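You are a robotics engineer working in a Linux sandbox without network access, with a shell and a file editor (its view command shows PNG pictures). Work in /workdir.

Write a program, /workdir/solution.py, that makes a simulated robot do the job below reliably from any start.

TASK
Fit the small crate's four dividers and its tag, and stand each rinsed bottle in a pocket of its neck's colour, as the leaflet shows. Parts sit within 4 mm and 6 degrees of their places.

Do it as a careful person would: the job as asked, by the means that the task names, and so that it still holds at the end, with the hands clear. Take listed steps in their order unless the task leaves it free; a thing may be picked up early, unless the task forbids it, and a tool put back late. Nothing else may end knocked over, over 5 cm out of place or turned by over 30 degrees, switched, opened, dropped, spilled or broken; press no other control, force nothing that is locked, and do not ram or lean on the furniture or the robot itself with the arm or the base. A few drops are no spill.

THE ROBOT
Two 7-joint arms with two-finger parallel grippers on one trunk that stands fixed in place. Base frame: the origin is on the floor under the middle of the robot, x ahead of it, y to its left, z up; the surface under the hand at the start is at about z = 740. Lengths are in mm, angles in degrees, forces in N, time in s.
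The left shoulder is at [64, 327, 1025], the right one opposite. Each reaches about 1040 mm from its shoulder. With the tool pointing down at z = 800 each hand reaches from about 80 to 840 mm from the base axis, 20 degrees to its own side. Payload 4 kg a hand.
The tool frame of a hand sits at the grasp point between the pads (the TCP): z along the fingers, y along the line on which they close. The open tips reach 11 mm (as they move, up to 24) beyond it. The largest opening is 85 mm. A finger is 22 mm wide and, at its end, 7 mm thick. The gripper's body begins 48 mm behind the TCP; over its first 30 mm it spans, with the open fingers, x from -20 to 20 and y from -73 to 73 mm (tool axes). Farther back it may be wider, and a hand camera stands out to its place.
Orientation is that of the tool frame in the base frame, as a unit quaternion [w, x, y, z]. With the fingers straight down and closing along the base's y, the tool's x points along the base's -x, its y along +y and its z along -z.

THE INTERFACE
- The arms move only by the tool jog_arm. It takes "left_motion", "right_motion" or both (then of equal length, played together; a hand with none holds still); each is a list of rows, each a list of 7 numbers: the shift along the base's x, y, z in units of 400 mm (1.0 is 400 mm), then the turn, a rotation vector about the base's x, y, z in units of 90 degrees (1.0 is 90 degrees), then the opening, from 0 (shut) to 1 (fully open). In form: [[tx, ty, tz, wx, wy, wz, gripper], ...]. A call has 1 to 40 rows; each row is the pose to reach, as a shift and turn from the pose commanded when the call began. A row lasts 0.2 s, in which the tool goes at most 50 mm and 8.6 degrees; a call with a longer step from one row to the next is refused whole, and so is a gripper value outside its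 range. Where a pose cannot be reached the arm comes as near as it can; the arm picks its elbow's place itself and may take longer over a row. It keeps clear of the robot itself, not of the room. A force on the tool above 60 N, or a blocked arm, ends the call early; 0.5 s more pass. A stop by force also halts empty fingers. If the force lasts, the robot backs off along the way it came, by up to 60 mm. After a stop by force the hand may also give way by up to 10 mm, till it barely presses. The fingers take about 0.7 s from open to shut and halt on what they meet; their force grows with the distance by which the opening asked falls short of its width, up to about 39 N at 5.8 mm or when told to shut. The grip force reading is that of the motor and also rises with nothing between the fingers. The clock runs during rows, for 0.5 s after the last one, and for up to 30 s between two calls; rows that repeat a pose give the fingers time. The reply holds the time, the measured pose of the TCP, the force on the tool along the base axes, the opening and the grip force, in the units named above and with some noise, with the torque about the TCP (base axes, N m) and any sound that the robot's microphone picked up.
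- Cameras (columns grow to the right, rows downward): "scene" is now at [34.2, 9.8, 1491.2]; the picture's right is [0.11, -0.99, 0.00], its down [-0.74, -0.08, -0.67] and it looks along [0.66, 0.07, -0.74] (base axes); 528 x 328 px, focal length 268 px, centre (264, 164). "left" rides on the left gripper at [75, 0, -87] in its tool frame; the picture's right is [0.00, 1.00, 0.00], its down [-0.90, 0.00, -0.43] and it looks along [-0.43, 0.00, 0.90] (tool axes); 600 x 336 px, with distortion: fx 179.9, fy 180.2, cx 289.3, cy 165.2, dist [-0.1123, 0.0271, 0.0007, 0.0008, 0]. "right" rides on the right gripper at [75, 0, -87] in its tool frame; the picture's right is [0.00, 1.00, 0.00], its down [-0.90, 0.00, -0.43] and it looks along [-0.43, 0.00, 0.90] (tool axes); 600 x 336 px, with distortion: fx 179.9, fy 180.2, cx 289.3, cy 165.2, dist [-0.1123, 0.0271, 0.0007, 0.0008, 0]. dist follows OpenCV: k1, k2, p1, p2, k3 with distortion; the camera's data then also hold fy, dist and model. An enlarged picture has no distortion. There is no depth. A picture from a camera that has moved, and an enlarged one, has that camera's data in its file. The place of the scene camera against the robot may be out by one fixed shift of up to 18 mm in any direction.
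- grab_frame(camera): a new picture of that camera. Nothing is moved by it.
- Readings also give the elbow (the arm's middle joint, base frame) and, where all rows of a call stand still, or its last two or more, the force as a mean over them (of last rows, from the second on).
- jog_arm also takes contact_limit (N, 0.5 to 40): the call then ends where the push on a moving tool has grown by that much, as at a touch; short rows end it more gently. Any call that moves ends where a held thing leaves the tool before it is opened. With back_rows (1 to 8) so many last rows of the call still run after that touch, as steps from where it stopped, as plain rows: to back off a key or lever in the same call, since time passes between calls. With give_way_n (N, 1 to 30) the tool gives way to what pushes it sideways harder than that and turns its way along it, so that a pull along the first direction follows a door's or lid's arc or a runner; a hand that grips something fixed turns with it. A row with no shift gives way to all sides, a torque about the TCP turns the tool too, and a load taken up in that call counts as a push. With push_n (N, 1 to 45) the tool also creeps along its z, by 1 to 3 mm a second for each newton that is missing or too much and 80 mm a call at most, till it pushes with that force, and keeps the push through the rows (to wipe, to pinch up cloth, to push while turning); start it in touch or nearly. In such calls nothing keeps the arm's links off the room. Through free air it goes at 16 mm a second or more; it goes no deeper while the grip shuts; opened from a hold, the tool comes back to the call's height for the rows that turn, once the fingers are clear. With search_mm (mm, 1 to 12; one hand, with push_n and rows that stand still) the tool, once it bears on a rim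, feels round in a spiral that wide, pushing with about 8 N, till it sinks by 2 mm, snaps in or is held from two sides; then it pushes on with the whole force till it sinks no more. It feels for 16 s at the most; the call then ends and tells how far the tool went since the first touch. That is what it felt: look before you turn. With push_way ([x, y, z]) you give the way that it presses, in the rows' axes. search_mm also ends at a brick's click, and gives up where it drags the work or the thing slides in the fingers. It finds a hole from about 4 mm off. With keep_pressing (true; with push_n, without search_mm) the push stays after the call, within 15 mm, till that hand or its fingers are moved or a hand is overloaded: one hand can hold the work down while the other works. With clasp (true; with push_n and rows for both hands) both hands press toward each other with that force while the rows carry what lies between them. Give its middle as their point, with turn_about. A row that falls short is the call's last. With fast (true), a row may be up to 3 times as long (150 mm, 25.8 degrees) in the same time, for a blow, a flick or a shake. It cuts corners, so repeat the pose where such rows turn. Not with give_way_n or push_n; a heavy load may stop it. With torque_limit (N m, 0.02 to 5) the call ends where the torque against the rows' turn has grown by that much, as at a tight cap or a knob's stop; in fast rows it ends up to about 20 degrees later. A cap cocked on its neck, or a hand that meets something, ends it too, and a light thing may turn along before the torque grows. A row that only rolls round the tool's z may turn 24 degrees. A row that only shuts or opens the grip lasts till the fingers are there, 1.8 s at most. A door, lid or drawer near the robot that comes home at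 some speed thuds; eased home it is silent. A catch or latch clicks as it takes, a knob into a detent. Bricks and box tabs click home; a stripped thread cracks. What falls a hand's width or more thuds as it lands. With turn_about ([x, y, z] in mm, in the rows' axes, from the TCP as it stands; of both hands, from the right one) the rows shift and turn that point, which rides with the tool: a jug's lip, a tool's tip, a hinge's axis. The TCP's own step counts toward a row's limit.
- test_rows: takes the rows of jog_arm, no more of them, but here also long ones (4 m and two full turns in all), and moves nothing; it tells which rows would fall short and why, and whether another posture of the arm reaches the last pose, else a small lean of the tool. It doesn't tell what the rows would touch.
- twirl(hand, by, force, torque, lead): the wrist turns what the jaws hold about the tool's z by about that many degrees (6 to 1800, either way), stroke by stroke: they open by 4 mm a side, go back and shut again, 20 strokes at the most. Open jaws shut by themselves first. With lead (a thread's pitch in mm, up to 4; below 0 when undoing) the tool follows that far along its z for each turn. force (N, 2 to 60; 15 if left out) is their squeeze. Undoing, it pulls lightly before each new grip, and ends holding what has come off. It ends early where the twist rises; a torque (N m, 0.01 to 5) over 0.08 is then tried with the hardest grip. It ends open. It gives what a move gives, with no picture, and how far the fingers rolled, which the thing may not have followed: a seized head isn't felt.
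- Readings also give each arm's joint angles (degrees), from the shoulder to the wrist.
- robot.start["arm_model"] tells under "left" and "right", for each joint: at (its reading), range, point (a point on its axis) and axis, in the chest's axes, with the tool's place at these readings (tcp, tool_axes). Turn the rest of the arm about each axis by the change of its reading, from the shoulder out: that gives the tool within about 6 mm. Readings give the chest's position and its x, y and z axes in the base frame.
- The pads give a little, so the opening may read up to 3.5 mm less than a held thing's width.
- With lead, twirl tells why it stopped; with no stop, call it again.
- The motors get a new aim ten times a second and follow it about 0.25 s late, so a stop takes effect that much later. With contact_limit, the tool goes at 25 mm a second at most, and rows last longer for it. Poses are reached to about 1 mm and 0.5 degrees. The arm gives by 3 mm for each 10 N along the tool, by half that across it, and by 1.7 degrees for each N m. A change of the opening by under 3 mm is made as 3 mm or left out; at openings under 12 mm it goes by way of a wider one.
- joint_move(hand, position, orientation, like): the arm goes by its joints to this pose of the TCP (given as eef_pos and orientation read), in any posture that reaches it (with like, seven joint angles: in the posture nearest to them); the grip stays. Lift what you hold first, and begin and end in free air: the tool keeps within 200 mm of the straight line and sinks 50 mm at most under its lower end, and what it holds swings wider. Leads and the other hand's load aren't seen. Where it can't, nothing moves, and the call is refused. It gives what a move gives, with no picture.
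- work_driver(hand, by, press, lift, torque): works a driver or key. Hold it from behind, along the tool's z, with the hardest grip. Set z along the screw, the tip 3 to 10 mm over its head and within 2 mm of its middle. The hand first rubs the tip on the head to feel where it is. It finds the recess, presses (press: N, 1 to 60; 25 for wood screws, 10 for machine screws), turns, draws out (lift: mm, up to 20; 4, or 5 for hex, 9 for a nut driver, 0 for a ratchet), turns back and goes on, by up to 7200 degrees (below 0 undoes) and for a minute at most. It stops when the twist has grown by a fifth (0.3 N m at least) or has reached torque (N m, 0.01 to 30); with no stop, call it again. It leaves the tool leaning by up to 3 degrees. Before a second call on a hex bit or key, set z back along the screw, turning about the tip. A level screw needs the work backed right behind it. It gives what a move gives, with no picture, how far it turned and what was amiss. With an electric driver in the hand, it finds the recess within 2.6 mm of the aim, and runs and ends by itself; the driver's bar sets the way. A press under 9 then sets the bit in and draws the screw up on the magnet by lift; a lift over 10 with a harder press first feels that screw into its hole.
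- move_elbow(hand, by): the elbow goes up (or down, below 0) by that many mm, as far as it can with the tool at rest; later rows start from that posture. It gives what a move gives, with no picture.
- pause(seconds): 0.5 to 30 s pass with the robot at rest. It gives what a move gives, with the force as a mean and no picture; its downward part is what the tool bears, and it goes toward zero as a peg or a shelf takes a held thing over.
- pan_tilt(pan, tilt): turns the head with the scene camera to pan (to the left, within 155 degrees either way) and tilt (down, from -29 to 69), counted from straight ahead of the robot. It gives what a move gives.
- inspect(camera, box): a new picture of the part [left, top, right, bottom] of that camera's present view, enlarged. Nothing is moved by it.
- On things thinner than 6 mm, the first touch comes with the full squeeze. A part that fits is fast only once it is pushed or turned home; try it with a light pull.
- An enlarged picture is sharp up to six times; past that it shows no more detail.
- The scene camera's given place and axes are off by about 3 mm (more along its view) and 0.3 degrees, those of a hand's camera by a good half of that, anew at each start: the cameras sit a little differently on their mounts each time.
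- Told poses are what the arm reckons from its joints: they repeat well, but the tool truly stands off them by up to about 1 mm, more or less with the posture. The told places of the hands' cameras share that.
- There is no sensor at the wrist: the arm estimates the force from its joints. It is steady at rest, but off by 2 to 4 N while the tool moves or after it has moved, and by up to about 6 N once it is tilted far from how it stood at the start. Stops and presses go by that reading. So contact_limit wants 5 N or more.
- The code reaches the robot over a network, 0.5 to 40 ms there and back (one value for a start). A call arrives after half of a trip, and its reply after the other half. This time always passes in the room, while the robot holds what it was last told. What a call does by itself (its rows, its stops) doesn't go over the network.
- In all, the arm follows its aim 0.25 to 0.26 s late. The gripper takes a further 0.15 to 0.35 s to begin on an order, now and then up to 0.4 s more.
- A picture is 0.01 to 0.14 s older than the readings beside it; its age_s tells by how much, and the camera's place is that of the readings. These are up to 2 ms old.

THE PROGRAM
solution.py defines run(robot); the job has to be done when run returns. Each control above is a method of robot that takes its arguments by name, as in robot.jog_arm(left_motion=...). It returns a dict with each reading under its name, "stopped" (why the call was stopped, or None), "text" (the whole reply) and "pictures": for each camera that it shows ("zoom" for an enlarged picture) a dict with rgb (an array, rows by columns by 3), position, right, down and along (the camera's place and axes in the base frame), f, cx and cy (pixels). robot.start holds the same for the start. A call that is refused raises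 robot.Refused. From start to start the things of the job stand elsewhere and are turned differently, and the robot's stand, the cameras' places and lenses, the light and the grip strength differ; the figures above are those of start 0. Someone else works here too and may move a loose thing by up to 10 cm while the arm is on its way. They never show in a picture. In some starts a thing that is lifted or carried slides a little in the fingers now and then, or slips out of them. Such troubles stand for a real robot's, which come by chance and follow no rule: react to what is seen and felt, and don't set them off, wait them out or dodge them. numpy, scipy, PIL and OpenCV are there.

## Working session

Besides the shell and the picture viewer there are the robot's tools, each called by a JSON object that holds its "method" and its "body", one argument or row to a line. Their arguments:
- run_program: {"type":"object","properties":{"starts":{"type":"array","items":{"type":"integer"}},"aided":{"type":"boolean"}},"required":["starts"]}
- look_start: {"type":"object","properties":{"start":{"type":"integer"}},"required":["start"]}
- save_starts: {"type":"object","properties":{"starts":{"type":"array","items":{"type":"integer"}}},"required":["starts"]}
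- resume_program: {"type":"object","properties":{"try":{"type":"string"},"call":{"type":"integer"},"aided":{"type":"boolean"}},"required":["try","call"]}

Start 0 reads:
time: 0.0
left_eef_pos: [383.5, 255.1, 1114.5]
left_orientation: [0.001, -0.001, 1.0, 0.0]
left_contact_force: [0.0, 0.0, 0.0]
left_moment: [0.0, 0.0, 0.0]
left_opening: 85.1
left_grasp_force: 0.1
left_joint angles: [124.4, -31.2, 73.2, 93.0, 30.0, 95.9, 129.4]
left_elbow: [188.2, 500.2, 1388.0]
right_eef_pos: [450.9, -90.5, 1122.7]
right_orientation: [0.0, 0.001, 1.0, 0.0]
right_contact_force: [0.0, 0.0, 0.0]
right_moment: [0.0, 0.0, 0.0]
right_opening: 85.1
right_grasp_force: 0.1
right_joint angles: [19.5, 21.4, -19.2, 67.1, 6.9, 92.6, 142.8]
right_elbow: [205.1, -285.0, 1416.8]
chest position: [0.1, -0.1, 1024.8]
chest axes: [[1.0, 0.0, 0.0], [0.0, 1.0, 0.0], [0.0, 0.0, 1.0]]
head pan, tilt: [6.1, 48.1]
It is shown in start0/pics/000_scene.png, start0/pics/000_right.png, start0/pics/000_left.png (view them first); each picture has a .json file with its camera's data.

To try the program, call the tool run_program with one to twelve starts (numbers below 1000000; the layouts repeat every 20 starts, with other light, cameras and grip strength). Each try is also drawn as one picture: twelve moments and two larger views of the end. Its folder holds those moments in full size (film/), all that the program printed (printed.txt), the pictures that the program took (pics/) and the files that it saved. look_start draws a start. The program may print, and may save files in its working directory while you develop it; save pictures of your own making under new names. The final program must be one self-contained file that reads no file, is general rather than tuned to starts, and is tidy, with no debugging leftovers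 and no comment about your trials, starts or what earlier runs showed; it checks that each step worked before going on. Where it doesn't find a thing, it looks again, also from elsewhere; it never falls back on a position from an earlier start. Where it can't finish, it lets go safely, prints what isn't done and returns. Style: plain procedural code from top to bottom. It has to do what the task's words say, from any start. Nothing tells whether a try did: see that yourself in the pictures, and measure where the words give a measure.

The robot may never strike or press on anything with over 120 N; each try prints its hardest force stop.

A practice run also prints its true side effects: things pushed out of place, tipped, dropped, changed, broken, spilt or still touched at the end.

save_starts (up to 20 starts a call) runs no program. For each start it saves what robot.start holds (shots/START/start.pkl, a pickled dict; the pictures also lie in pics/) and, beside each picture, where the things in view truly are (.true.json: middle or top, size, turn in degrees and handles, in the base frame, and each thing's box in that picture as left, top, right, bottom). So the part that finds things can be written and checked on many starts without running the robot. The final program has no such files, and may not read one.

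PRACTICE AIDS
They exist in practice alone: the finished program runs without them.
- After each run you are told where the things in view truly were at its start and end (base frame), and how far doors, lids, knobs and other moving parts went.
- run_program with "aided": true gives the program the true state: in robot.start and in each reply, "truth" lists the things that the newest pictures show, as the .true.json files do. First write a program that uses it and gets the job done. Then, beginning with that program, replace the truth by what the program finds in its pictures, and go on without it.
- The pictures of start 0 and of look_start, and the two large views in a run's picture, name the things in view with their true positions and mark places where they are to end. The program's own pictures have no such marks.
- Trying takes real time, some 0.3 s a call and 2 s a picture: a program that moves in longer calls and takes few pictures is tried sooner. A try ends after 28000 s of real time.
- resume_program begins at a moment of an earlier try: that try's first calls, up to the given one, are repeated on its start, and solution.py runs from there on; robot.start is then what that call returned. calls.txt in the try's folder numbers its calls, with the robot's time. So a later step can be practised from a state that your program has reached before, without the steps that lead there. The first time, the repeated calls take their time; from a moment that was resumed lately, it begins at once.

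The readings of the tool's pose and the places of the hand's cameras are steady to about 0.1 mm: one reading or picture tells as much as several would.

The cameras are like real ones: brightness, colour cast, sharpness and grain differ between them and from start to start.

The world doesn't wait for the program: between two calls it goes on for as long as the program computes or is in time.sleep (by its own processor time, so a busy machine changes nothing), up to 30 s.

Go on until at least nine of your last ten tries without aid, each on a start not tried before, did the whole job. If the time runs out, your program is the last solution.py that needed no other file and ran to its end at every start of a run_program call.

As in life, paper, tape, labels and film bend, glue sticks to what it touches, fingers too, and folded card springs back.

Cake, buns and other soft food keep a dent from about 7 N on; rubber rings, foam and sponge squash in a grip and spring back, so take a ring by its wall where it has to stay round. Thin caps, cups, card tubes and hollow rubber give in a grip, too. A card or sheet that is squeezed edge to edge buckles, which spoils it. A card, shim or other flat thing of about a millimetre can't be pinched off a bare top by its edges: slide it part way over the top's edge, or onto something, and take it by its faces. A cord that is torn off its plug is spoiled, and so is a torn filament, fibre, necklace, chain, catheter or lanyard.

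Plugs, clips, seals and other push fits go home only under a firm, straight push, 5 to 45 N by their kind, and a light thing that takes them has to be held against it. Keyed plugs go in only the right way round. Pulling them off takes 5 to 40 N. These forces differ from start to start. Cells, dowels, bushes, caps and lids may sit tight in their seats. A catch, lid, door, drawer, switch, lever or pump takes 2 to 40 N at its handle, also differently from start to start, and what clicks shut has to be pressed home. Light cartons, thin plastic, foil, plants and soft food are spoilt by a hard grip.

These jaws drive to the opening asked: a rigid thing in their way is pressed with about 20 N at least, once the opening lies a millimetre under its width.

```bash
cd /workdir; ls -laR . | head -50; cat start0/pics/*.json; nproc; free -g; python3 -c "import cv2, scipy, numpy; print(cv2.__version__, scipy.__version__, numpy.__version__)"
```

```text
.:
total 16
drwxr-xr-x  4 agent agent 4096 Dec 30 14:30 .
drwxr-xr-x 22 root  root  4096 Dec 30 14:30 ..
drwxr-xr-x  2 agent agent 4096 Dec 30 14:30 pics
drwxr-xr-x  3 agent agent 4096 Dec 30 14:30 start0

./pics:
total 8
drwxr-xr-x 2 agent agent 4096 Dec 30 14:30 .
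drwxr-xr-x 4 agent agent 4096 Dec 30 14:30 ..

./start0:
total 12
drwxr-xr-x 3 agent agent 4096 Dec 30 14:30 .
drwxr-xr-x 4 agent agent 4096 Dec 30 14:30 ..
drwxr-xr-x 2 agent agent 4096 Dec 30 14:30 pics

./start0/pics:
total 812
drwxr-xr-x 2 agent agent   4096 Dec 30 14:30 .
drwxr-xr-x 3 agent agent   4096 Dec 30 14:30 ..
-rw-r--r-- 1 agent agent    272 Jan  1  1970 000_left.json
-rw-r--r-- 1 agent agent 267184 Jan  1  1970 000_left.png
-rw-r--r-- 1 agent agent    273 Jan  1  1970 000_right.json
-rw-r--r-- 1 agent agent 271562 Jan  1  1970 000_right.png
-rw-r--r-- 1 agent agent    192 Jan  1  1970 000_scene.json
-rw-r--r-- 1 agent agent 266064 Jan  1  1970 000_scene.png
{"position": [307.8, 255.2, 1202.0], "right": [-0.001, 1.0, -0.0011], "down": [0.9017, 0.0014, 0.4323], "along": [0.4323, -0.0005, -0.9017], "f": 179.9, "cx": 289.3, "cy": 165.2, "fy": 180.2, "dist": [-0.1123, 0.0271, 0.0007, 0.0008, 0], "model": "radial", "age_s": 0.088}{"position": [375.4, -90.4, 1211.0], "right": [0.0025, 1.0, -0.0007], "down": [0.9025, -0.0019, 0.4305], "along": [0.4305, -0.0017, -0.9025], "f": 179.9, "cx": 289.3, "cy": 165.2, "fy": 180.2, "dist": [-0.1123, 0.0271, 0.0007, 0.0008, 0], "model": "radial", "age_s": 0.101}{"position": [34.2, 9.8, 1491.2], "right": [0.1071, -0.9943, 0.0], "down": [-0.7398, -0.0797, -0.668], "along": [0.6642, 0.0715, -0.7441], "f": 267.6, "cx": 264.0, "cy": 164.0, "age_s": 0.096}2
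               total        used        free      shared  buff/cache   available
Mem:               3           0           3           0           0           3
Swap:              0           0           0
4.12.0 1.16.1 2.3.5
```

View /workdir/start0/pics/000_scene.png

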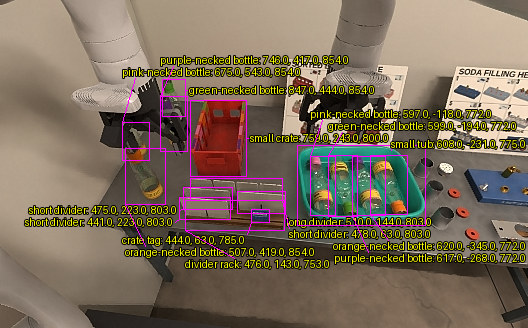

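View /workdir/start0/pics/000_right.png

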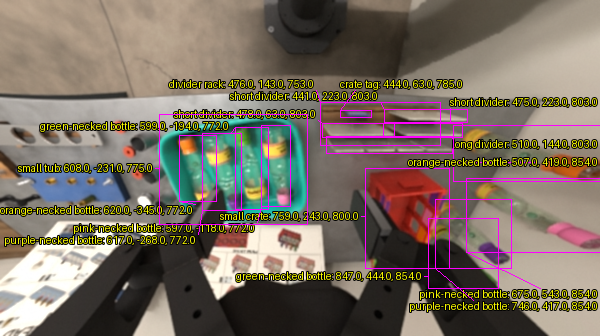

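View /workdir/start0/pics/000_left.png

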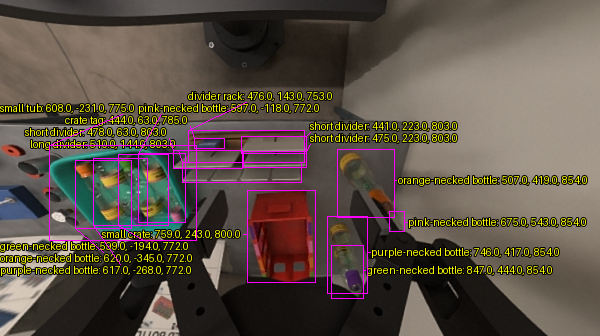

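{"method": "save_starts", "body": {
  "starts": [0,1,2,3,4,5,6,7,8,9,10,11,12,13,14,15,16,17,18,19]
}}

```text
shots/0: start.pkl, pics/000_scene.true.json, pics/000_right.true.json, pics/000_left.true.json
shots/1: start.pkl, pics/000_scene.true.json, pics/000_right.true.json, pics/000_left.true.json
shots/2: start.pkl, pics/000_scene.true.json, pics/000_right.true.json, pics/000_left.true.json
shots/3: start.pkl, pics/000_scene.true.json, pics/000_right.true.json, pics/000_left.true.json
shots/4: start.pkl, pics/000_scene.true.json, pics/000_right.true.json, pics/000_left.true.json
shots/5: start.pkl, pics/000_scene.true.json, pics/000_right.true.json, pics/000_left.true.json
shots/6: start.pkl, pics/000_scene.true.json, pics/000_right.true.json, pics/000_left.true.json
shots/7: start.pkl, pics/000_scene.true.json, pics/000_right.true.json, pics/000_left.true.json
shots/8: start.pkl, pics/000_scene.true.json, pics/000_right.true.json, pics/000_left.true.json
shots/9: start.pkl, pics/000_scene.true.json, pics/000_right.true.json, pics/000_left.true.json
shots/10: start.pkl, pics/000_scene.true.json, pics/000_right.true.json, pics/000_left.true.json
shots/11: start.pkl, pics/000_scene.true.json, pics/000_right.true.json, pics/000_left.true.json
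shots/12: start.pkl, pics/000_scene.true.json, pics/000_right.true.json, pics/000_left.true.json
shots/13: start.pkl, pics/000_scene.true.json, pics/000_right.true.json, pics/000_left.true.json
shots/14: start.pkl, pics/000_scene.true.json, pics/000_right.true.json, pics/000_left.true.json
shots/15: start.pkl, pics/000_scene.true.json, pics/000_right.true.json, pics/000_left.true.json
shots/16: start.pkl, pics/000_scene.true.json, pics/000_right.true.json, pics/000_left.true.json
shots/17: start.pkl, pics/000_scene.true.json, pics/000_right.true.json, pics/000_left.true.json
shots/18: start.pkl, pics/000_scene.true.json, pics/000_right.true.json, pics/000_left.true.json
shots/19: start.pkl, pics/000_scene.true.json, pics/000_right.true.json, pics/000_left.true.json
```

{"method": "look_start", "body": {
  "start": 1
}}

```text
time: 0.0
left_eef_pos: [427.2, 169.8, 1077.4]
left_orientation: [0.0, -0.001, 1.0, 0.0]
left_contact_force: [0.0, 0.0, 0.0]
left_moment: [0.0, 0.0, 0.0]
left_opening: 85.1
left_grasp_force: 0.0
left_joint angles: [-10.1, 17.6, -45.8, 85.4, 12.6, 82.4, 143.8]
left_elbow: [178.9, 358.9, 1427.0]
right_eef_pos: [429.2, -165.2, 1081.7]
right_orientation: [0.001, 0.0, 1.0, 0.0]
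right_contact_force: [0.0, 0.0, 0.0]
right_moment: [0.0, 0.0, 0.0]
right_opening: 85.1
right_grasp_force: 0.0
right_joint angles: [-8.7, 17.7, -44.9, 84.2, 12.5, 83.2, 143.6]
right_elbow: [180.8, -356.1, 1427.0]
chest position: [0.2, 0.1, 1024.8]
chest axes: [[1.0, 0.0004, 0.0], [-0.0004, 1.0, 0.0], [0.0, 0.0, 1.0]]
head pan, tilt: [7.2, 52.3]
pictures: runs/002_start1/pics/000_scene.png, runs/002_start1/pics/000_right.png, runs/002_start1/pics/000_left.png
```

```bash
cd /workdir; ls shots/0 shots/0/pics; cat shots/0/pics/000_scene.true.json; echo; python3 -c "
import pickle
d=pickle.load(open('shots/0/start.pkl','rb'))
for k,v in d.items():
    if k=='pictures':
        for c,p in v.items():
            print(c,{kk:(vv if kk!='rgb' else vv.shape) for kk,vv in p.items()})
    else: print(k,':',v)
"
```

```text
shots/0:
pics
start.pkl

shots/0/pics:
000_left.json
000_left.png
000_left.true.json
000_right.json
000_right.png
000_right.true.json
000_scene.json
000_scene.png
000_scene.true.json
{"time_s": 0.0, "things": [{"name": "small crate", "centre": [759.0, 243.0, 800.0], "size": [297.0, 164.0, 120.0], "yaw": -175.0, "tilt": 0, "foot_top_z": [740.0, 860.0], "box": [190, 100, 246, 176]}, {"name": "long divider", "centre": [510.0, 144.0, 803.0], "size": [274.0, 3.0, 110.0], "yaw": -89.0, "tilt": 0, "foot_top_z": [748.0, 858.0], "box": [190, 178, 282, 200]}, {"name": "short divider", "centre": [475.0, 223.0, 803.0], "size": [136.0, 3.0, 110.0], "yaw": -89.0, "tilt": 0, "foot_top_z": [748.0, 858.0], "box": [183, 187, 232, 209]}, {"name": "short divider", "centre": [478.0, 63.0, 803.0], "size": [136.0, 3.0, 110.0], "yaw": -89.0, "tilt": 0, "foot_top_z": [748.0, 858.0], "box": [237, 191, 285, 213]}, {"name": "short divider", "centre": [441.0, 223.0, 803.0], "size": [136.0,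 3.0, 110.0], "yaw": -89.0, "tilt": 0, "foot_top_z": [748.0, 858.0], "box": [179, 197, 230, 219]}, {"name": "crate tag", "centre": [444.0, 63.0, 785.0], "size": [50.0, 3.0, 75.0], "yaw": -89.0, "tilt": 0, "foot_top_z": [748.0, 823.0], "box": [251, 209, 269, 222]}, {"name": "green-necked bottle", "centre": [599.0, -194.0, 772.0], "size": [59.0, 56.0, 228.0], "yaw": 98.0, "tilt": 90, "foot_top_z": [744.0, 800.0], "box": [328, 155, 357, 216]}, {"name": "green-necked bottle", "centre": [847.0, 444.0, 854.0], "size": [59.0, 56.0, 228.0], "yaw": -62.0, "tilt": 0, "foot_top_z": [740.0, 968.0], "box": [162, 79, 185, 116]}, {"name": "orange-necked bottle", "centre": [620.0, -345.0, 772.0], "size": [59.0, 56.0, 228.0], "yaw": -82.0, "tilt": 90, "foot_top_z": [732.0, 812.0], "box": [370, 155, 407, 214]}, {"name": "orange-necked bottle", "centre": [507.0, 419.0, 854.0], "size": [59.0, 56.0, 228.0], "yaw": 63.0, "tilt": 0, "foot_top_z": [740.0, 968.0], "box": [125, 148, 165, 204]}, {"name": "pink-necked bottle", "centre": [597.0, -118.0, 772.0], "size": [59.0, 56.0, 228.0], "yaw": 98.0, "tilt": 90, "foot_top_z": [732.0, 812.0], "box": [310, 156, 335, 215]}, {"name": "pink-necked bottle", "centre": [675.0, 543.0, 854.0], "size": [59.0, 56.0, 228.0], "yaw": -168.0, "tilt": 0, "foot_top_z": [740.0, 968.0], "box": [122, 122, 149, 160]}, {"name": "purple-necked bottle", "centre": [617.0, -268.0, 772.0], "size": [59.0, 56.0, 228.0], "yaw": 98.0, "tilt": 90, "foot_top_z": [744.0, 800.0], "box": [352, 156, 385, 215]}, {"name": "purple-necked bottle", "centre": [746.0, 417.0, 854.0], "size": [59.0, 56.0, 228.0], "yaw": 20.0, "tilt": 0, "foot_top_z": [740.0, 968.0], "box": [160, 96, 187, 151]}, {"name": "divider rack", "centre": [476.0, 143.0, 753.0], "size": [300.0, 92.0, 26.0], "yaw": -89.0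, "tilt": 0, "foot_top_z": [740.0, 766.0], "box": [185, 200, 284, 230]}, {"name": "small tub", "centre": [608.0, -231.0, 775.0], "size": [370.0, 298.0, 70.0], "yaw": -82.0, "tilt": 0, "foot_top_z": [740.0, 810.0], "box": [297, 145, 425, 225]}]}
stopped : None
text : time: 0.0
left_eef_pos: [383.5, 255.1, 1114.5]
left_orientation: [0.001, -0.001, 1.0, 0.0]
left_contact_force: [0.0, 0.0, 0.0]
left_moment: [0.0, 0.0, 0.0]
left_opening: 85.1
left_grasp_force: 0.1
left_joint angles: [124.4, -31.2, 73.2, 93.0, 30.0, 95.9, 129.4]
left_elbow: [188.2, 500.2, 1388.0]
right_eef_pos: [450.9, -90.5, 1122.7]
right_orientation: [0.0, 0.001, 1.0, 0.0]
right_contact_force: [0.0, 0.0, 0.0]
right_moment: [0.0, 0.0, 0.0]
right_opening: 85.1
right_grasp_force: 0.1
right_joint angles: [19.5, 21.4, -19.2, 67.1, 6.9, 92.6, 142.8]
right_elbow: [205.1, -285.0, 1416.8]
chest position: [0.1, -0.1, 1024.8]
chest axes: [[1.0, 0.0, 0.0], [0.0, 1.0, 0.0], [0.0, 0.0, 1.0]]
head pan, tilt: [6.1, 48.1]
time : 0.0
left_eef_pos : [383.5, 255.1, 1114.5]
left_orientation : [0.001, -0.001, 1.0, 0.0]
left_contact_force : [0.0, 0.0, 0.0]
left_moment : [0.0, 0.0, 0.0]
left_opening : 85.1
left_grasp_force : 0.1
left_joint angles : [124.4, -31.2, 73.2, 93.0, 30.0, 95.9, 129.4]
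left_elbow : [188.2, 500.2, 1388.0]
right_eef_pos : [450.9, -90.5, 1122.7]
right_orientation : [0.0, 0.001, 1.0, 0.0]
right_contact_force : [0.0, 0.0, 0.0]
right_moment : [0.0, 0.0, 0.0]
right_opening : 85.1
right_grasp_force : 0.1
right_joint angles : [19.5, 21.4, -19.2, 67.1, 6.9, 92.6, 142.8]
right_elbow : [205.1, -285.0, 1416.8]
chest position : [0.1, -0.1, 1024.8]
chest axes : [[1.0, 0.0, 0.0], [0.0, 1.0, 0.0], [0.0, 0.0, 1.0]]
head pan, tilt : [6.1, 48.1]
scene {'position': array([  34.2,    9.8, 1491.2]), 'right': array([ 0.1071, -0.9943,  0.    ]), 'down': array([-0.7398, -0.0797, -0.668 ]), 'along': array([ 0.6642,  0.0715, -0.7441]), 'f': 267.6, 'cx': 264.0, 'cy': 164.0, 'age_s': 0.096, 'rgb': (328, 528, 3)}
right {'position': array([ 375.4,  -90.4, 1211. ]), 'right': array([ 2.5e-03,  1.0e+00, -7.0e-04]), 'down': array([ 0.9025, -0.0019,  0.4305]), 'along': array([ 0.4305, -0.0017, -0.9025]), 'f': 179.9, 'cx': 289.3, 'cy': 165.2, 'fy': 180.2, 'dist': array([-0.1123,  0.0271,  0.0007,  0.0008,  0.    ]), 'model': 'radial', 'age_s': 0.101, 'rgb': (336, 600, 3)}
left {'position': array([ 307.8,  255.2, 1202. ]), 'right': array([-0.001 ,  1.    , -0.0011]), 'down': array([0.9017, 0.0014, 0.4323]), 'along': array([ 4.323e-01, -5.000e-04, -9.017e-01]), 'f': 179.9, 'cx': 289.3, 'cy': 165.2, 'fy': 180.2, 'dist': array([-0.1123,  0.0271,  0.0007,  0.0008,  0.    ]), 'model': 'radial', 'age_s': 0.088, 'rgb': (336, 600, 3)}
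arm_model : {'left': {'at': [124.43, -31.2, 73.17, 93.01, 29.97, 95.91, 129.42], 'range': [[-175.0, 175.0], [-126.0, 126.0], [-175.0, 175.0], [2.0, 145.0], [-175.0, 175.0], [-117.0, 117.0], [-175.0, 175.0]], 'point': [[60.0, 330.0, -128.4], [64.4, 327.0, 0.0], [131.3, 413.3, 179.9], [188.5, 499.9, 363.0], [316.0, 336.8, 388.1], [382.9, 255.5, 399.2], [383.1, 255.2, 231.7]], 'axis': [[0.0, 0.0, -1.0], [0.8248, -0.5654, 0.0], [0.2929, 0.4273, 0.8553], [0.7017, 0.5116, -0.4959], [0.6332, -0.7668, 0.1049], [0.771, 0.6368, 0.0011], [0.002, -0.0008, -1.0]], 'slides': [False, False, False, False, False, False, False], 'tcp': [383.4, 255.1, 89.7], 'tool_axes': [[-1.0, -0.0024, -0.002], [-0.0024, 1.0, -0.0008], [0.002, -0.0008, -1.0]]}, 'right': {'at': [19.46, 21.39, -19.2, 67.11, 6.92, 92.59, 142.82], 'range': [[-175.0, 175.0], [-126.0, 126.0], [-175.0, 175.0], [2.0, 145.0], [-175.0, 175.0], [-117.0, 117.0], [-175.0, 175.0]], 'point': [[60.0, -330.0, -128.4], [61.8, -335.1, 0.0], [136.3, -315.5, 195.9], [204.8, -284.9, 392.5], [367.0, -154.3, 402.6], [451.3, -90.3, 407.4], [451.1, -90.2, 239.9]], 'axis': [[0.0, 0.0, 1.0], [-0.3331, 0.9429, 0.0], [-0.3439, -0.1215, -0.9311], [-0.6033, 0.7884, 0.12], [-0.7966, -0.6028, -0.0448], [-0.6034, 0.7974, -0.0004], [0.0001, 0.0006, 1.0]], 'slides': [False, False, False, False, False, False, False], 'tcp': [451.1, -90.3, 97.9], 'tool_axes': [[-1.0, 0.0012, 0.0001], [0.0012, 1.0, -0.0006], [-0.0001, -0.0006, -1.0]]}}
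```

View /workdir/runs/002_start1/pics/000_scene.png

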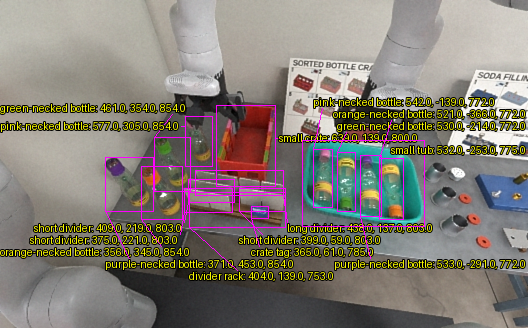

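```bash
cd /workdir; mkdir -p v; python3 -c "
import cv2, numpy as np, json
ims=[cv2.imread(f'shots/{i}/pics/000_scene.png') for i in range(20)]
print([im.shape for im in ims])
for k in range(2):
    rows=[np.hstack([cv2.resize(im,(528,328)) for im in (ims+[ims[0]]*4)[k*12+r*3:k*12+r*3+3]]) for r in range(4)]
    cv2.imwrite(f'v/all{k}.png',np.vstack(rows))
for i in range(20):
    T={}
    for c in ['scene','left','right']:
        for t in json.load(open(f'shots/{i}/pics/000_{c}.true.json'))['things']:
            T[(t['name'],tuple(t['centre']))]=t
    print('---',i, json.load(open(f'shots/{i}/pics/000_scene.json'))['position'])
    print('; '.join(f\"{t['name'].replace('-necked bottle','').replace(' divider','').replace('small ','')} {tuple(int(x) for x in t['centre'])} {t['yaw']:.0f}\" + (' L' if t['tilt'] else '') for t in T.values()))
"

```

```text
[(328, 528, 3), (328, 528, 3), (328, 528, 3), (328, 528, 3), (328, 528, 3), (328, 528, 3), (328, 528, 3), (328, 528, 3), (328, 528, 3), (328, 528, 3), (328, 528, 3), (328, 528, 3), (328, 528, 3), (328, 528, 3), (328, 528, 3), (328, 528, 3), (328, 528, 3), (328, 528, 3), (328, 528, 3), (328, 528, 3)]
--- 0 [34.2, 9.8, 1491.2]
crate (759, 243, 800) -175; long (510, 144, 803) -89; short (475, 223, 803) -89; short (478, 63, 803) -89; short (441, 223, 803) -89; crate tag (444, 63, 785) -89; green (599, -194, 772) 98 L; green (847, 444, 854) -62; orange (620, -345, 772) -82 L; orange (507, 419, 854) 63; pink (597, -118, 772) 98 L; pink (675, 543, 854) -168; purple (617, -268, 772) 98 L; purple (746, 417, 854) 20; divider rack (476, 143, 753) -89; tub (608, -231, 775) -82
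--- 1 [29.2, 10.9, 1484.7]
crate (639, 139, 800) 1; long (438, 137, 803) -94; short (409, 219, 803) -94; short (399, 59, 803) -94; short (375, 221, 803) -94; crate tag (365, 61, 785) -94; green (530, -214, 772) 87 L; green (461, 354, 854) 79; orange (521, -366, 772) -93 L; orange (356, 345, 854) 171; pink (542, -139, 772) 87 L; pink (577, 305, 854) 96; purple (533, -291, 772) 87 L; purple (371, 453, 854) -125; divider rack (404, 139, 753) -94; tub (532, -253, 775) -93
--- 2 [28.8, 11.4, 1484.3]
crate (595, 151, 800) -92; long (430, 95, 803) -101; short (412, 180, 803) -101; short (381, 23, 803) -101; short (378, 186, 803) -101; crate tag (347, 29, 785) -101; green (564, -252, 772) 87 L; green (424, 366, 854) 123; orange (558, -403, 772) -93 L; orange (590, 477, 854) -168; pink (576, -176, 772) 87 L; pink (553, 354, 854) -106; purple (569, -328, 772) 87 L; purple (459, 470, 854) -68; tub (567, -290, 775) -93; divider rack (396, 101, 753) -101
--- 3 [34.2, 10.0, 1491.2]
crate (778, 255, 800) -87; long (567, 182, 803) -69; short (507, 244, 803) -69; short (564, 95, 803) -69; short (475, 232, 803) -69; crate tag (532, 83, 785) -69; green (588, -172, 772) 98 L; green (641, 549, 854) 113; orange (611, -322, 772) -82 L; orange (612, 385, 854) 149; pink (585, -95, 772) 98 L; pink (737, 480, 854) 174; purple (607, -246, 772) 98 L; purple (520, 393, 854) 68; divider rack (535, 170, 753) -69; tub (598, -209, 775) -82
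--- 4 [27.4, 11.2, 1482.5]
crate (528, 128, 800) -90; long (411, 159, 803) -88; short (373, 237, 803) -88; short (380, 77, 803) -88; short (339, 236, 803) -88; crate tag (346, 76, 785) -88; green (458, -219, 772) 91 L; green (465, 379, 854) -164; orange (461, -371, 772) -89 L; orange (648, 339, 854) -2; pink (465, -143, 772) 91 L; pink (598, 467, 854) 132; purple (468, -295, 772) 91 L; purple (307, 382, 854) -97; tub (463, -257, 775) -89; divider rack (377, 157, 753) -88
--- 5 [28.9, 8.7, 1484.0]
crate (520, 119, 800) -100; long (378, 125, 803) -90; short (344, 205, 803) -90; short (344, 45, 803) -90; short (310, 205, 803) -90; crate tag (310, 45, 785) -90; green (454, -220, 772) 94 L; green (678, 265, 854) -84; orange (465, -372, 772) -86 L; orange (352, 365, 854) -14; pink (456, -144, 772) 94 L; pink (450, 383, 854) 6; purple (468, -295, 772) 94 L; purple (556, 507, 854) 142; tub (461, -258, 775) -86; leaflet (774, -224, 873) -89
--- 6 [31.9, 3.0, 1487.4]
crate (547, 58, 800) -87; long (420, 77, 803) -92; short (389, 158, 803) -92; short (384, -2, 803) -92; short (355, 159, 803) -92; crate tag (350, -1, 785) -92; green (500, -277, 772) 87 L; green (780, 279, 854) -21; orange (492, -429, 772) -93 L; orange (463, 424, 854) 42; pink (512, -201, 772) 87 L; pink (463, 316, 854) -39; purple (504, -353, 772) 87 L; purple (593, 297, 854) -77; divider rack (386, 78, 753) -92; tub (502, -315, 775) -93
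--- 7 [22.5, 1.2, 1476.5]
crate (489, 67, 800) -87; long (332, 67, 803) -89; short (296, 147, 803) -89; short (299, -13, 803) -89; short (262, 146, 803) -89; crate tag (265, -14, 785) -89; green (426, -266, 772) 97 L; green (390, 302, 854) -44; orange (444, -417, 772) -83 L; orange (273, 287, 854) -126; pink (424, -189, 772) 97 L; pink (573, 347, 854) -35; purple (443, -340, 772) 97 L; purple (273, 398, 854) -109; tub (434, -303, 775) -83; divider rack (298, 67, 753) -89
--- 8 [30.7, 2.3, 1485.8]
crate (604, 35, 800) -91; long (444, 55, 803) -102; short (427, 141, 803) -102; short (394, -16, 803) -102; short (393, 148, 803) -102; crate tag (360, -9, 785) -102; green (529, -293, 772) 92 L; green (691, 245, 854) -134; orange (534, -444, 772) -88 L; orange (384, 401, 854) 122; pink (535, -216, 772) 92 L; pink (725, 361, 854) -79; purple (540, -368, 772) 92 L; purple (494, 354, 854) 140; divider rack (410, 62, 753) -102; tub (535, -330, 775) -88
--- 9 [32.6, 29.6, 1495.1]
crate (679, 171, 800) -90; long (528, 175, 803) -90; short (494, 255, 803) -90; short (494, 95, 803) -90; short (460, 255, 803) -90; crate tag (460, 95, 785) -90; green (588, -154, 772) 86 L; green (837, 278, 854) -86; orange (577, -305, 772) -94 L; orange (550, 463, 854) 0; pink (601, -78, 772) 86 L; pink (790, 499, 854) 126; purple (590, -230, 772) 86 L; purple (465, 442, 854) 170; divider rack (494, 175, 753) -90; tub (589, -192, 775) -94
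--- 10 [33.7, 3.5, 1489.8]
crate (658, 140, 800) -174; long (459, 105, 803) -90; short (425, 186, 803) -90; short (425, 26, 803) -90; short (391, 186, 803) -90; crate tag (391, 26, 785) -90; green (587, -249, 772) 92 L; green (519, 360, 854) 98; orange (592, -401, 772) -88 L; orange (401, 313, 854) -170; pink (593, -172, 772) 92 L; pink (755, 361, 854) -55; purple (598, -324, 772) 92 L; purple (620, 375, 854) -97; divider rack (425, 106, 753) -90; tub (593, -287, 775) -88
--- 11 [31.9, -3.6, 1487.3]
crate (694, 102, 800) -84; long (553, 107, 803) -95; short (527, 190, 803) -95; short (511, 31, 803) -95; short (493, 193, 803) -95; crate tag (478, 34, 785) -95; green (633, -284, 772) 88 L; green (563, 355, 854) -8; orange (627, -435, 772) -92 L; orange (472, 362, 854) 109; pink (644, -208, 772) 88 L; pink (711, 321, 854) -30; purple (638, -360, 772) 88 L; purple (788, 434, 854) -25; divider rack (519, 110, 753) -95; tub (636, -322, 775) -92
--- 12 [33.1, -3.1, 1488.9]
crate (702, 43, 800) -88; long (535, 70, 803) -96; short (509, 153, 803) -96; short (493, -7, 803) -96; short (475, 156, 803) -96; crate tag (459, -3, 785) -96; green (635, -290, 772) 91 L; green (612, 324, 854) -148; orange (639, -442, 772) -89 L; orange (491, 290, 854) -24; pink (641, -214, 772) 91 L; pink (777, 250, 854) 119; purple (645, -366, 772) 91 L; purple (505, 381, 854) 156; divider rack (501, 73, 753) -96; tub (640, -328, 775) -89
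--- 13 [32.6, 13.3, 1489.6]
crate (669, 218, 800) 3; long (466, 208, 803) -91; short (434, 289, 803) -91; short (430, 129, 803) -91; short (400, 290, 803) -91; crate tag (396, 130, 785) -91; green (585, -169, 772) 83 L; green (543, 394, 854) -116; orange (565, -320, 772) -97 L; orange (431, 416, 854) 96; pink (602, -95, 772) 83 L; pink (762, 445, 854) 26; purple (583, -246, 772) 83 L; purple (467, 497, 854) -81; tub (584, -207, 775) -97; divider rack (432, 209, 753) -91
--- 14 [31.4, 2.1, 1486.6]
crate (671, 57, 800) -88; long (460, 69, 803) -89; short (424, 148, 803) -89; short (428, -12, 803) -89; short (390, 147, 803) -89; crate tag (394, -13, 785) -89; green (603, -284, 772) 88 L; green (532, 378, 854) -11; orange (598, -436, 772) -92 L; orange (435, 367, 854) 74; pink (613, -208, 772) 88 L; pink (658, 317, 854) -4; purple (608, -360, 772) 88 L; purple (559, 289, 854) -73; divider rack (426, 68, 753) -89; tub (606, -322, 775) -92
--- 15 [26.2, 9.4, 1481.0]
crate (528, 134, 800) -94; long (393, 176, 803) -86; short (354, 254, 803) -86; short (365, 94, 803) -86; short (320, 252, 803) -86; crate tag (331, 92, 785) -86; green (435, -183, 772) 90 L; green (392, 497, 854) -160; orange (436, -335, 772) -90 L; orange (359, 377, 854) 6; pink (443, -107, 772) 90 L; pink (602, 497, 854) 6; purple (444, -259, 772) 90 L; purple (514, 348, 854) 29; divider rack (359, 174, 753) -86; tub (440, -221, 775) -90
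--- 16 [26.2, 8.8, 1481.0]
crate (630, 214, 800) 79; long (380, 102, 803) -91; short (347, 183, 803) -91; short (344, 23, 803) -91; short (313, 184, 803) -91; crate tag (310, 24, 785) -91; green (478, -245, 772) 86 L; green (443, 102, 854) 95; orange (467, -396, 772) -94 L; orange (403, 462, 854) -155; pink (492, -170, 772) 86 L; pink (557, 445, 854) 57; purple (481, -321, 772) 86 L; purple (342, 365, 854) 126; tub (479, -283, 775) -94; divider rack (346, 103, 753) -91
--- 17 [18.1, 2.2, 1472.4]
crate (559, 43, 800) -100; long (397, 69, 803) -89; short (362, 149, 803) -89; short (364, -11, 803) -89; short (328, 148, 803) -89; crate tag (330, -12, 785) -89; green (444, -292, 772) 86 L; green (489, 282, 854) -117; orange (434, -443, 772) -94 L; orange (335, 304, 854) 41; pink (457, -216, 772) 86 L; pink (480, 434, 854) -2; purple (447, -368, 772) 86 L; purple (330, 397, 854) 96; tub (446, -330, 775) -94; leaflet (782, -222, 873) -90
--- 18 [32.7, 5.4, 1488.5]Traceback (most recent call last):
  File "<string>", line 14, in <module>
    print('; '.join(f"{t['name'].replace('-necked bottle','').replace(' divider','').replace('small ','')} {tuple(int(x) for x in t['centre'])} {t['yaw']:.0f}" + (' L' if t['tilt'] else '') for t in T.values()))
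          ~~~~~~~~~^^^^^^^^^^^^^^^^^^^^^^^^^^^^^^^^^^^^^^^^^^^^^^^^^^^^^^^^^^^^^^^^^^^^^^^^^^^^^^^^^^^^^^^^^^^^^^^^^^^^^^^^^^^^^^^^^^^^^^^^^^^^^^^^^^^^^^^^^^^^^^^^^^^^^^^^^^^^^^^^^^^^^^^^^^^^^^^^^^^^^^^^^^^^^^^
  File "<string>", line 14, in <genexpr>
    print('; '.join(f"{t['name'].replace('-necked bottle','').replace(' divider','').replace('small ','')} {tuple(int(x) for x in t['centre'])} {t['yaw']:.0f}" + (' L' if t['tilt'] else '') for t in T.values()))
                                                                                                                                                 ~^^^^^^^
KeyError: 'yaw'
```

View /workdir/v/all0.png

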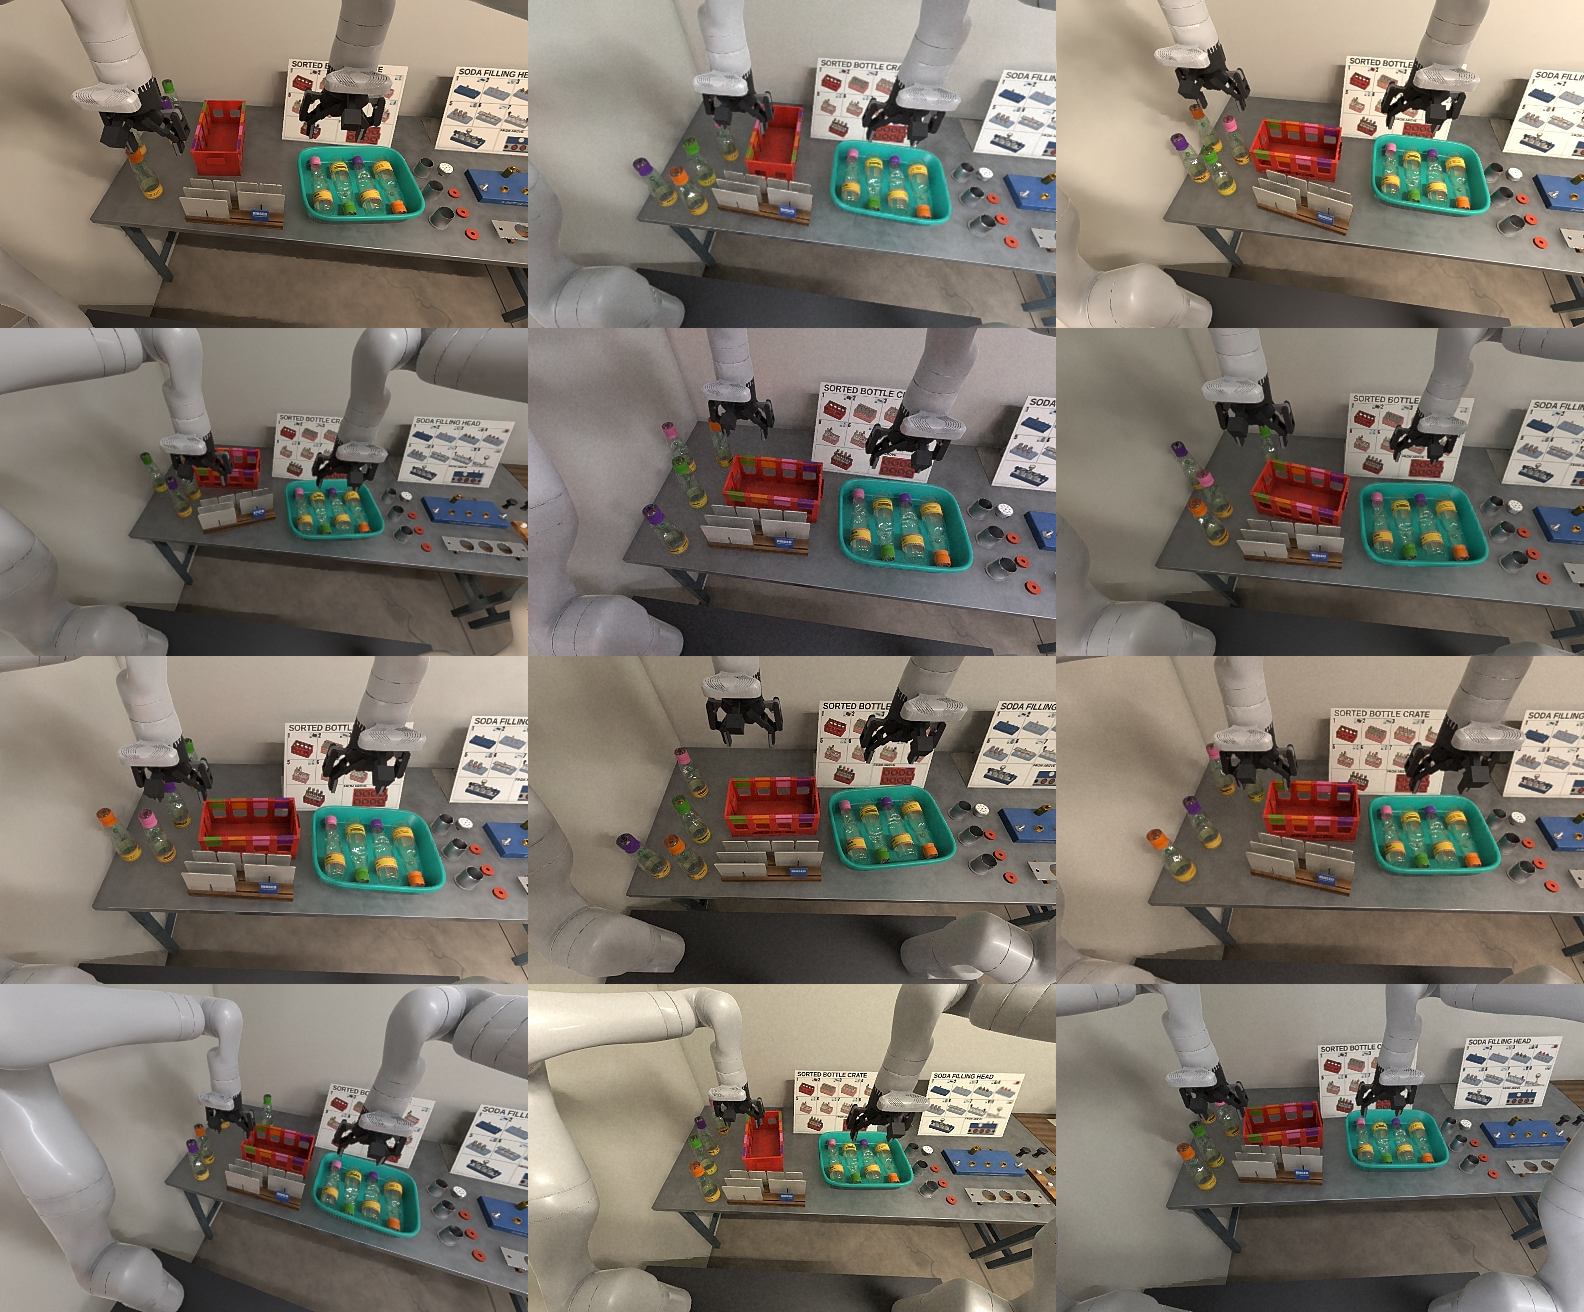

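View /workdir/v/all1.png

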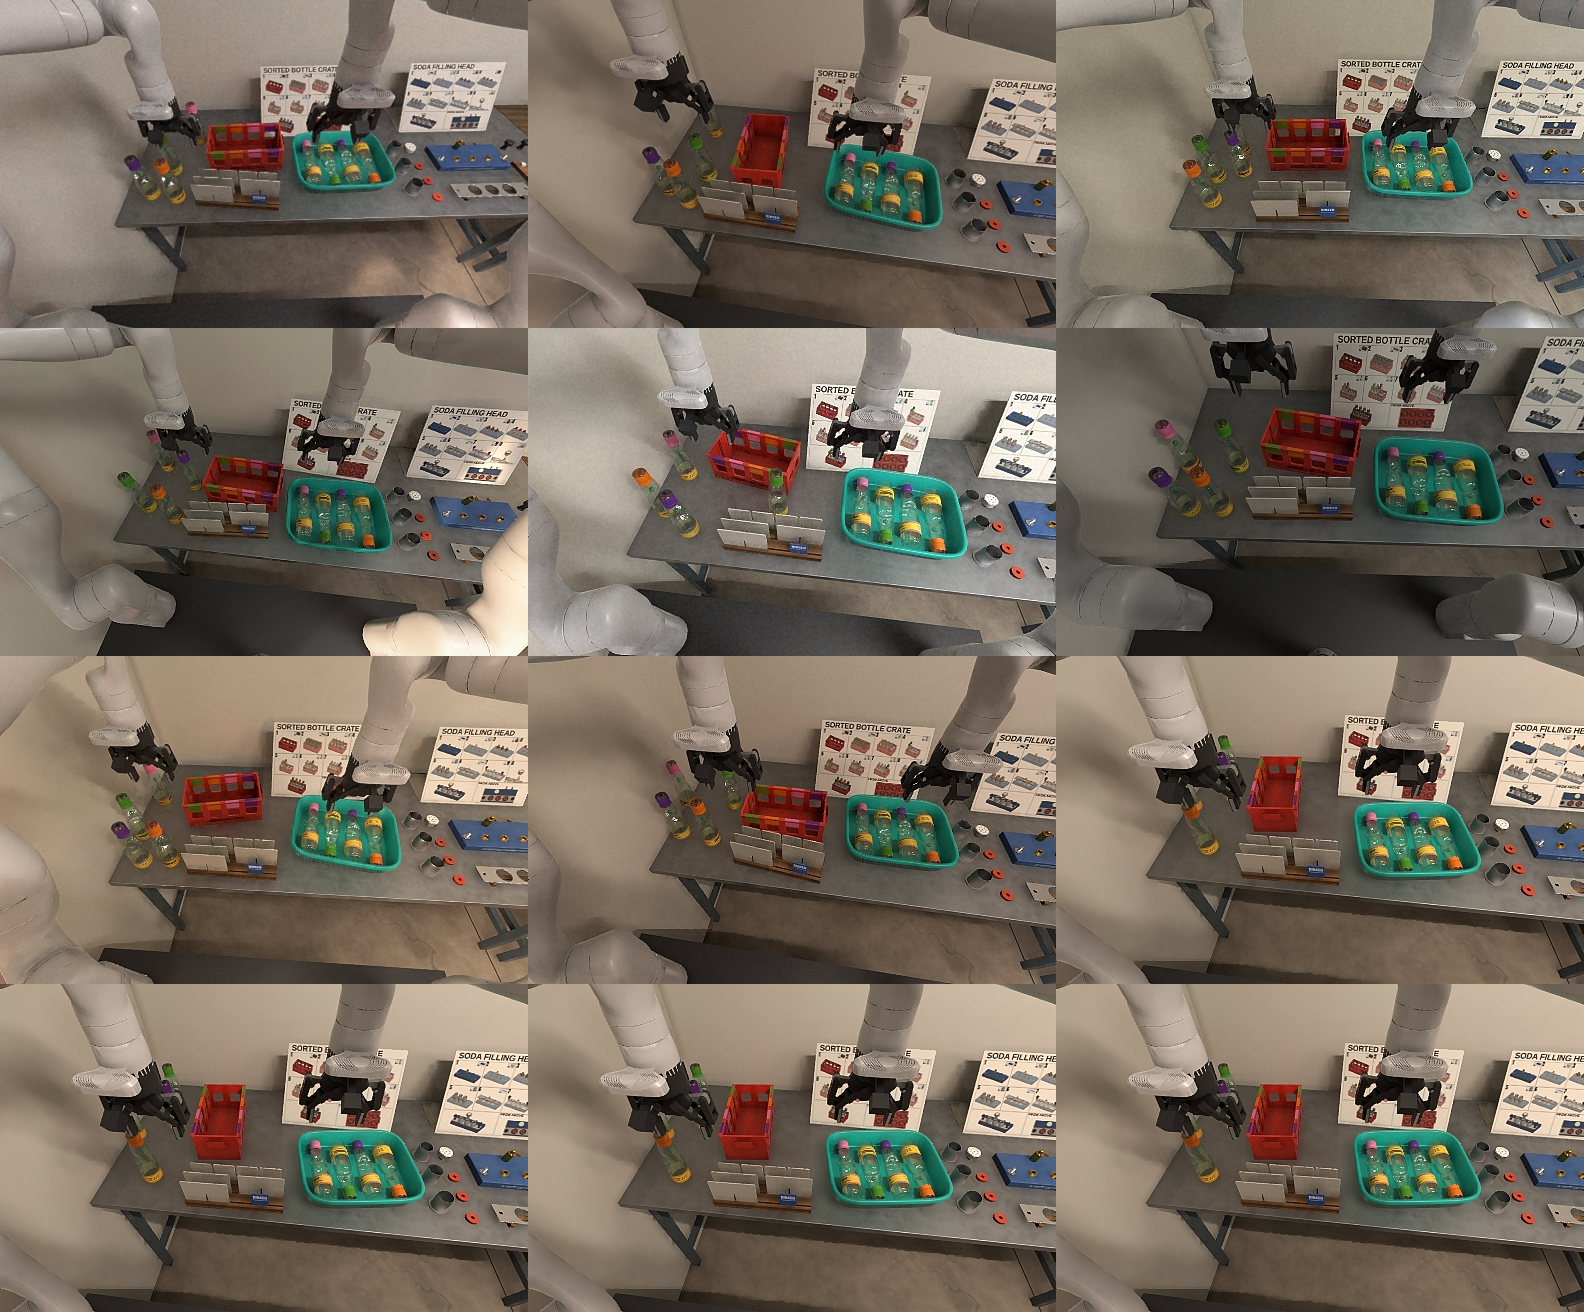

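```bash
cd /workdir; cat > lib0.py <<'EOF'
import numpy as np, cv2, math, pickle
from scipy.spatial.transform import Rotation as Rot

def quat2R(q): return Rot.from_quat([q[1],q[2],q[3],q[0]]).as_matrix()
def R2quat(R):
    q=Rot.from_matrix(R).as_quat(); return [float(q[3]),float(q[0]),float(q[1]),float(q[2])]
def Rz(a): return Rot.from_euler('z',a,degrees=True).as_matrix()
def Ry(a): return Rot.from_euler('y',a,degrees=True).as_matrix()
def Rx(a): return Rot.from_euler('x',a,degrees=True).as_matrix()
DOWN=np.diag([-1.,1.,-1.])
S={}
def init(robot):
    S['r']=robot; S['last']=robot.start
    for h in ('left','right'):
        S[h]=[np.array(robot.start[h+'_eef_pos'],float),quat2R(robot.start[h+'_orientation']),min(1.0,robot.start[h+'_opening']/85.)]
def go(h,p=None,R=None,g=None,step=40,astep=8,hold=0,**kw):
    p0,R0,g0=S[h]
    p=p0 if p is None else np.array(p,float); R=R0 if R is None else R; g=g0 if g is None else g
    rv=Rot.from_matrix(R@R0.T).as_rotvec(degrees=True)
    n=int(max(1,math.ceil(np.linalg.norm(p-p0)/step),math.ceil(np.linalg.norm(rv)/astep)))
    rows=[[*((p-p0)*k/n/400),*(rv*k/n/90),g] for k in list(range(1,n+1))+[n]*hold]
    r=S['r'].jog_arm(**{h+'_motion':[[float(x) for x in row] for row in rows]},**kw)
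    S['last']=r
    if r['stopped']:
        print('STOPPED',r['stopped']); S[h]=[np.array(r[h+'_eef_pos']),quat2R(r[h+'_orientation']),g]
    else: S[h]=[p,R,g]
    print(h,'t',r['time'],'cmd',np.round(p,1),'got',r[h+'_eef_pos'],'F',r[h+'_contact_force'],'M',r[h+'_moment'],'open',r[h+'_opening'],'q',r[h+'_joint angles'])
    return r
EOF
cat lib0.py > solution.py; cat >> solution.py <<'EOF'
def run(robot):
    init(robot)
    print(robot.start.get('truth'))
    r=go('right',[400,-520,1200]); print(r['text']); print(r.keys(), r['pictures'].keys())
    go('left',[350,520,1200])
    r=robot.grab_frame(camera='scene'); print(r['text']); print(r.keys())
    r=robot.inspect(camera='scene',box=[280,55,410,150]); print(r['text']); print({k:(v if k!='rgb' else v.shape) for k,v in r['pictures']['zoom'].items()})
    r=robot.inspect(camera='scene',box=[280,55,345,105])
    r=robot.inspect(camera='scene',box=[340,55,410,105])
    r=robot.inspect(camera='scene',box=[280,100,345,150])
    r=robot.inspect(camera='scene',box=[340,100,410,150])
    r=robot.inspect(camera='scene',box=[175,90,290,180])
    r=robot.inspect(camera='scene',box=[175,165,295,235])
    r=robot.inspect(camera='scene',box=[290,140,430,230])
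    go('right',[720,-180,1060],Ry(-25)@DOWN)
    r=robot.grab_frame(camera='right'); print(r['text'])
    r=robot.inspect(camera='right',box=[180,120,420,300]); print(r['text']); print({k:(v if k!='rgb' else v.shape) for k,v in r['pictures']['zoom'].items()})
EOF
```

```text
(no output)
```

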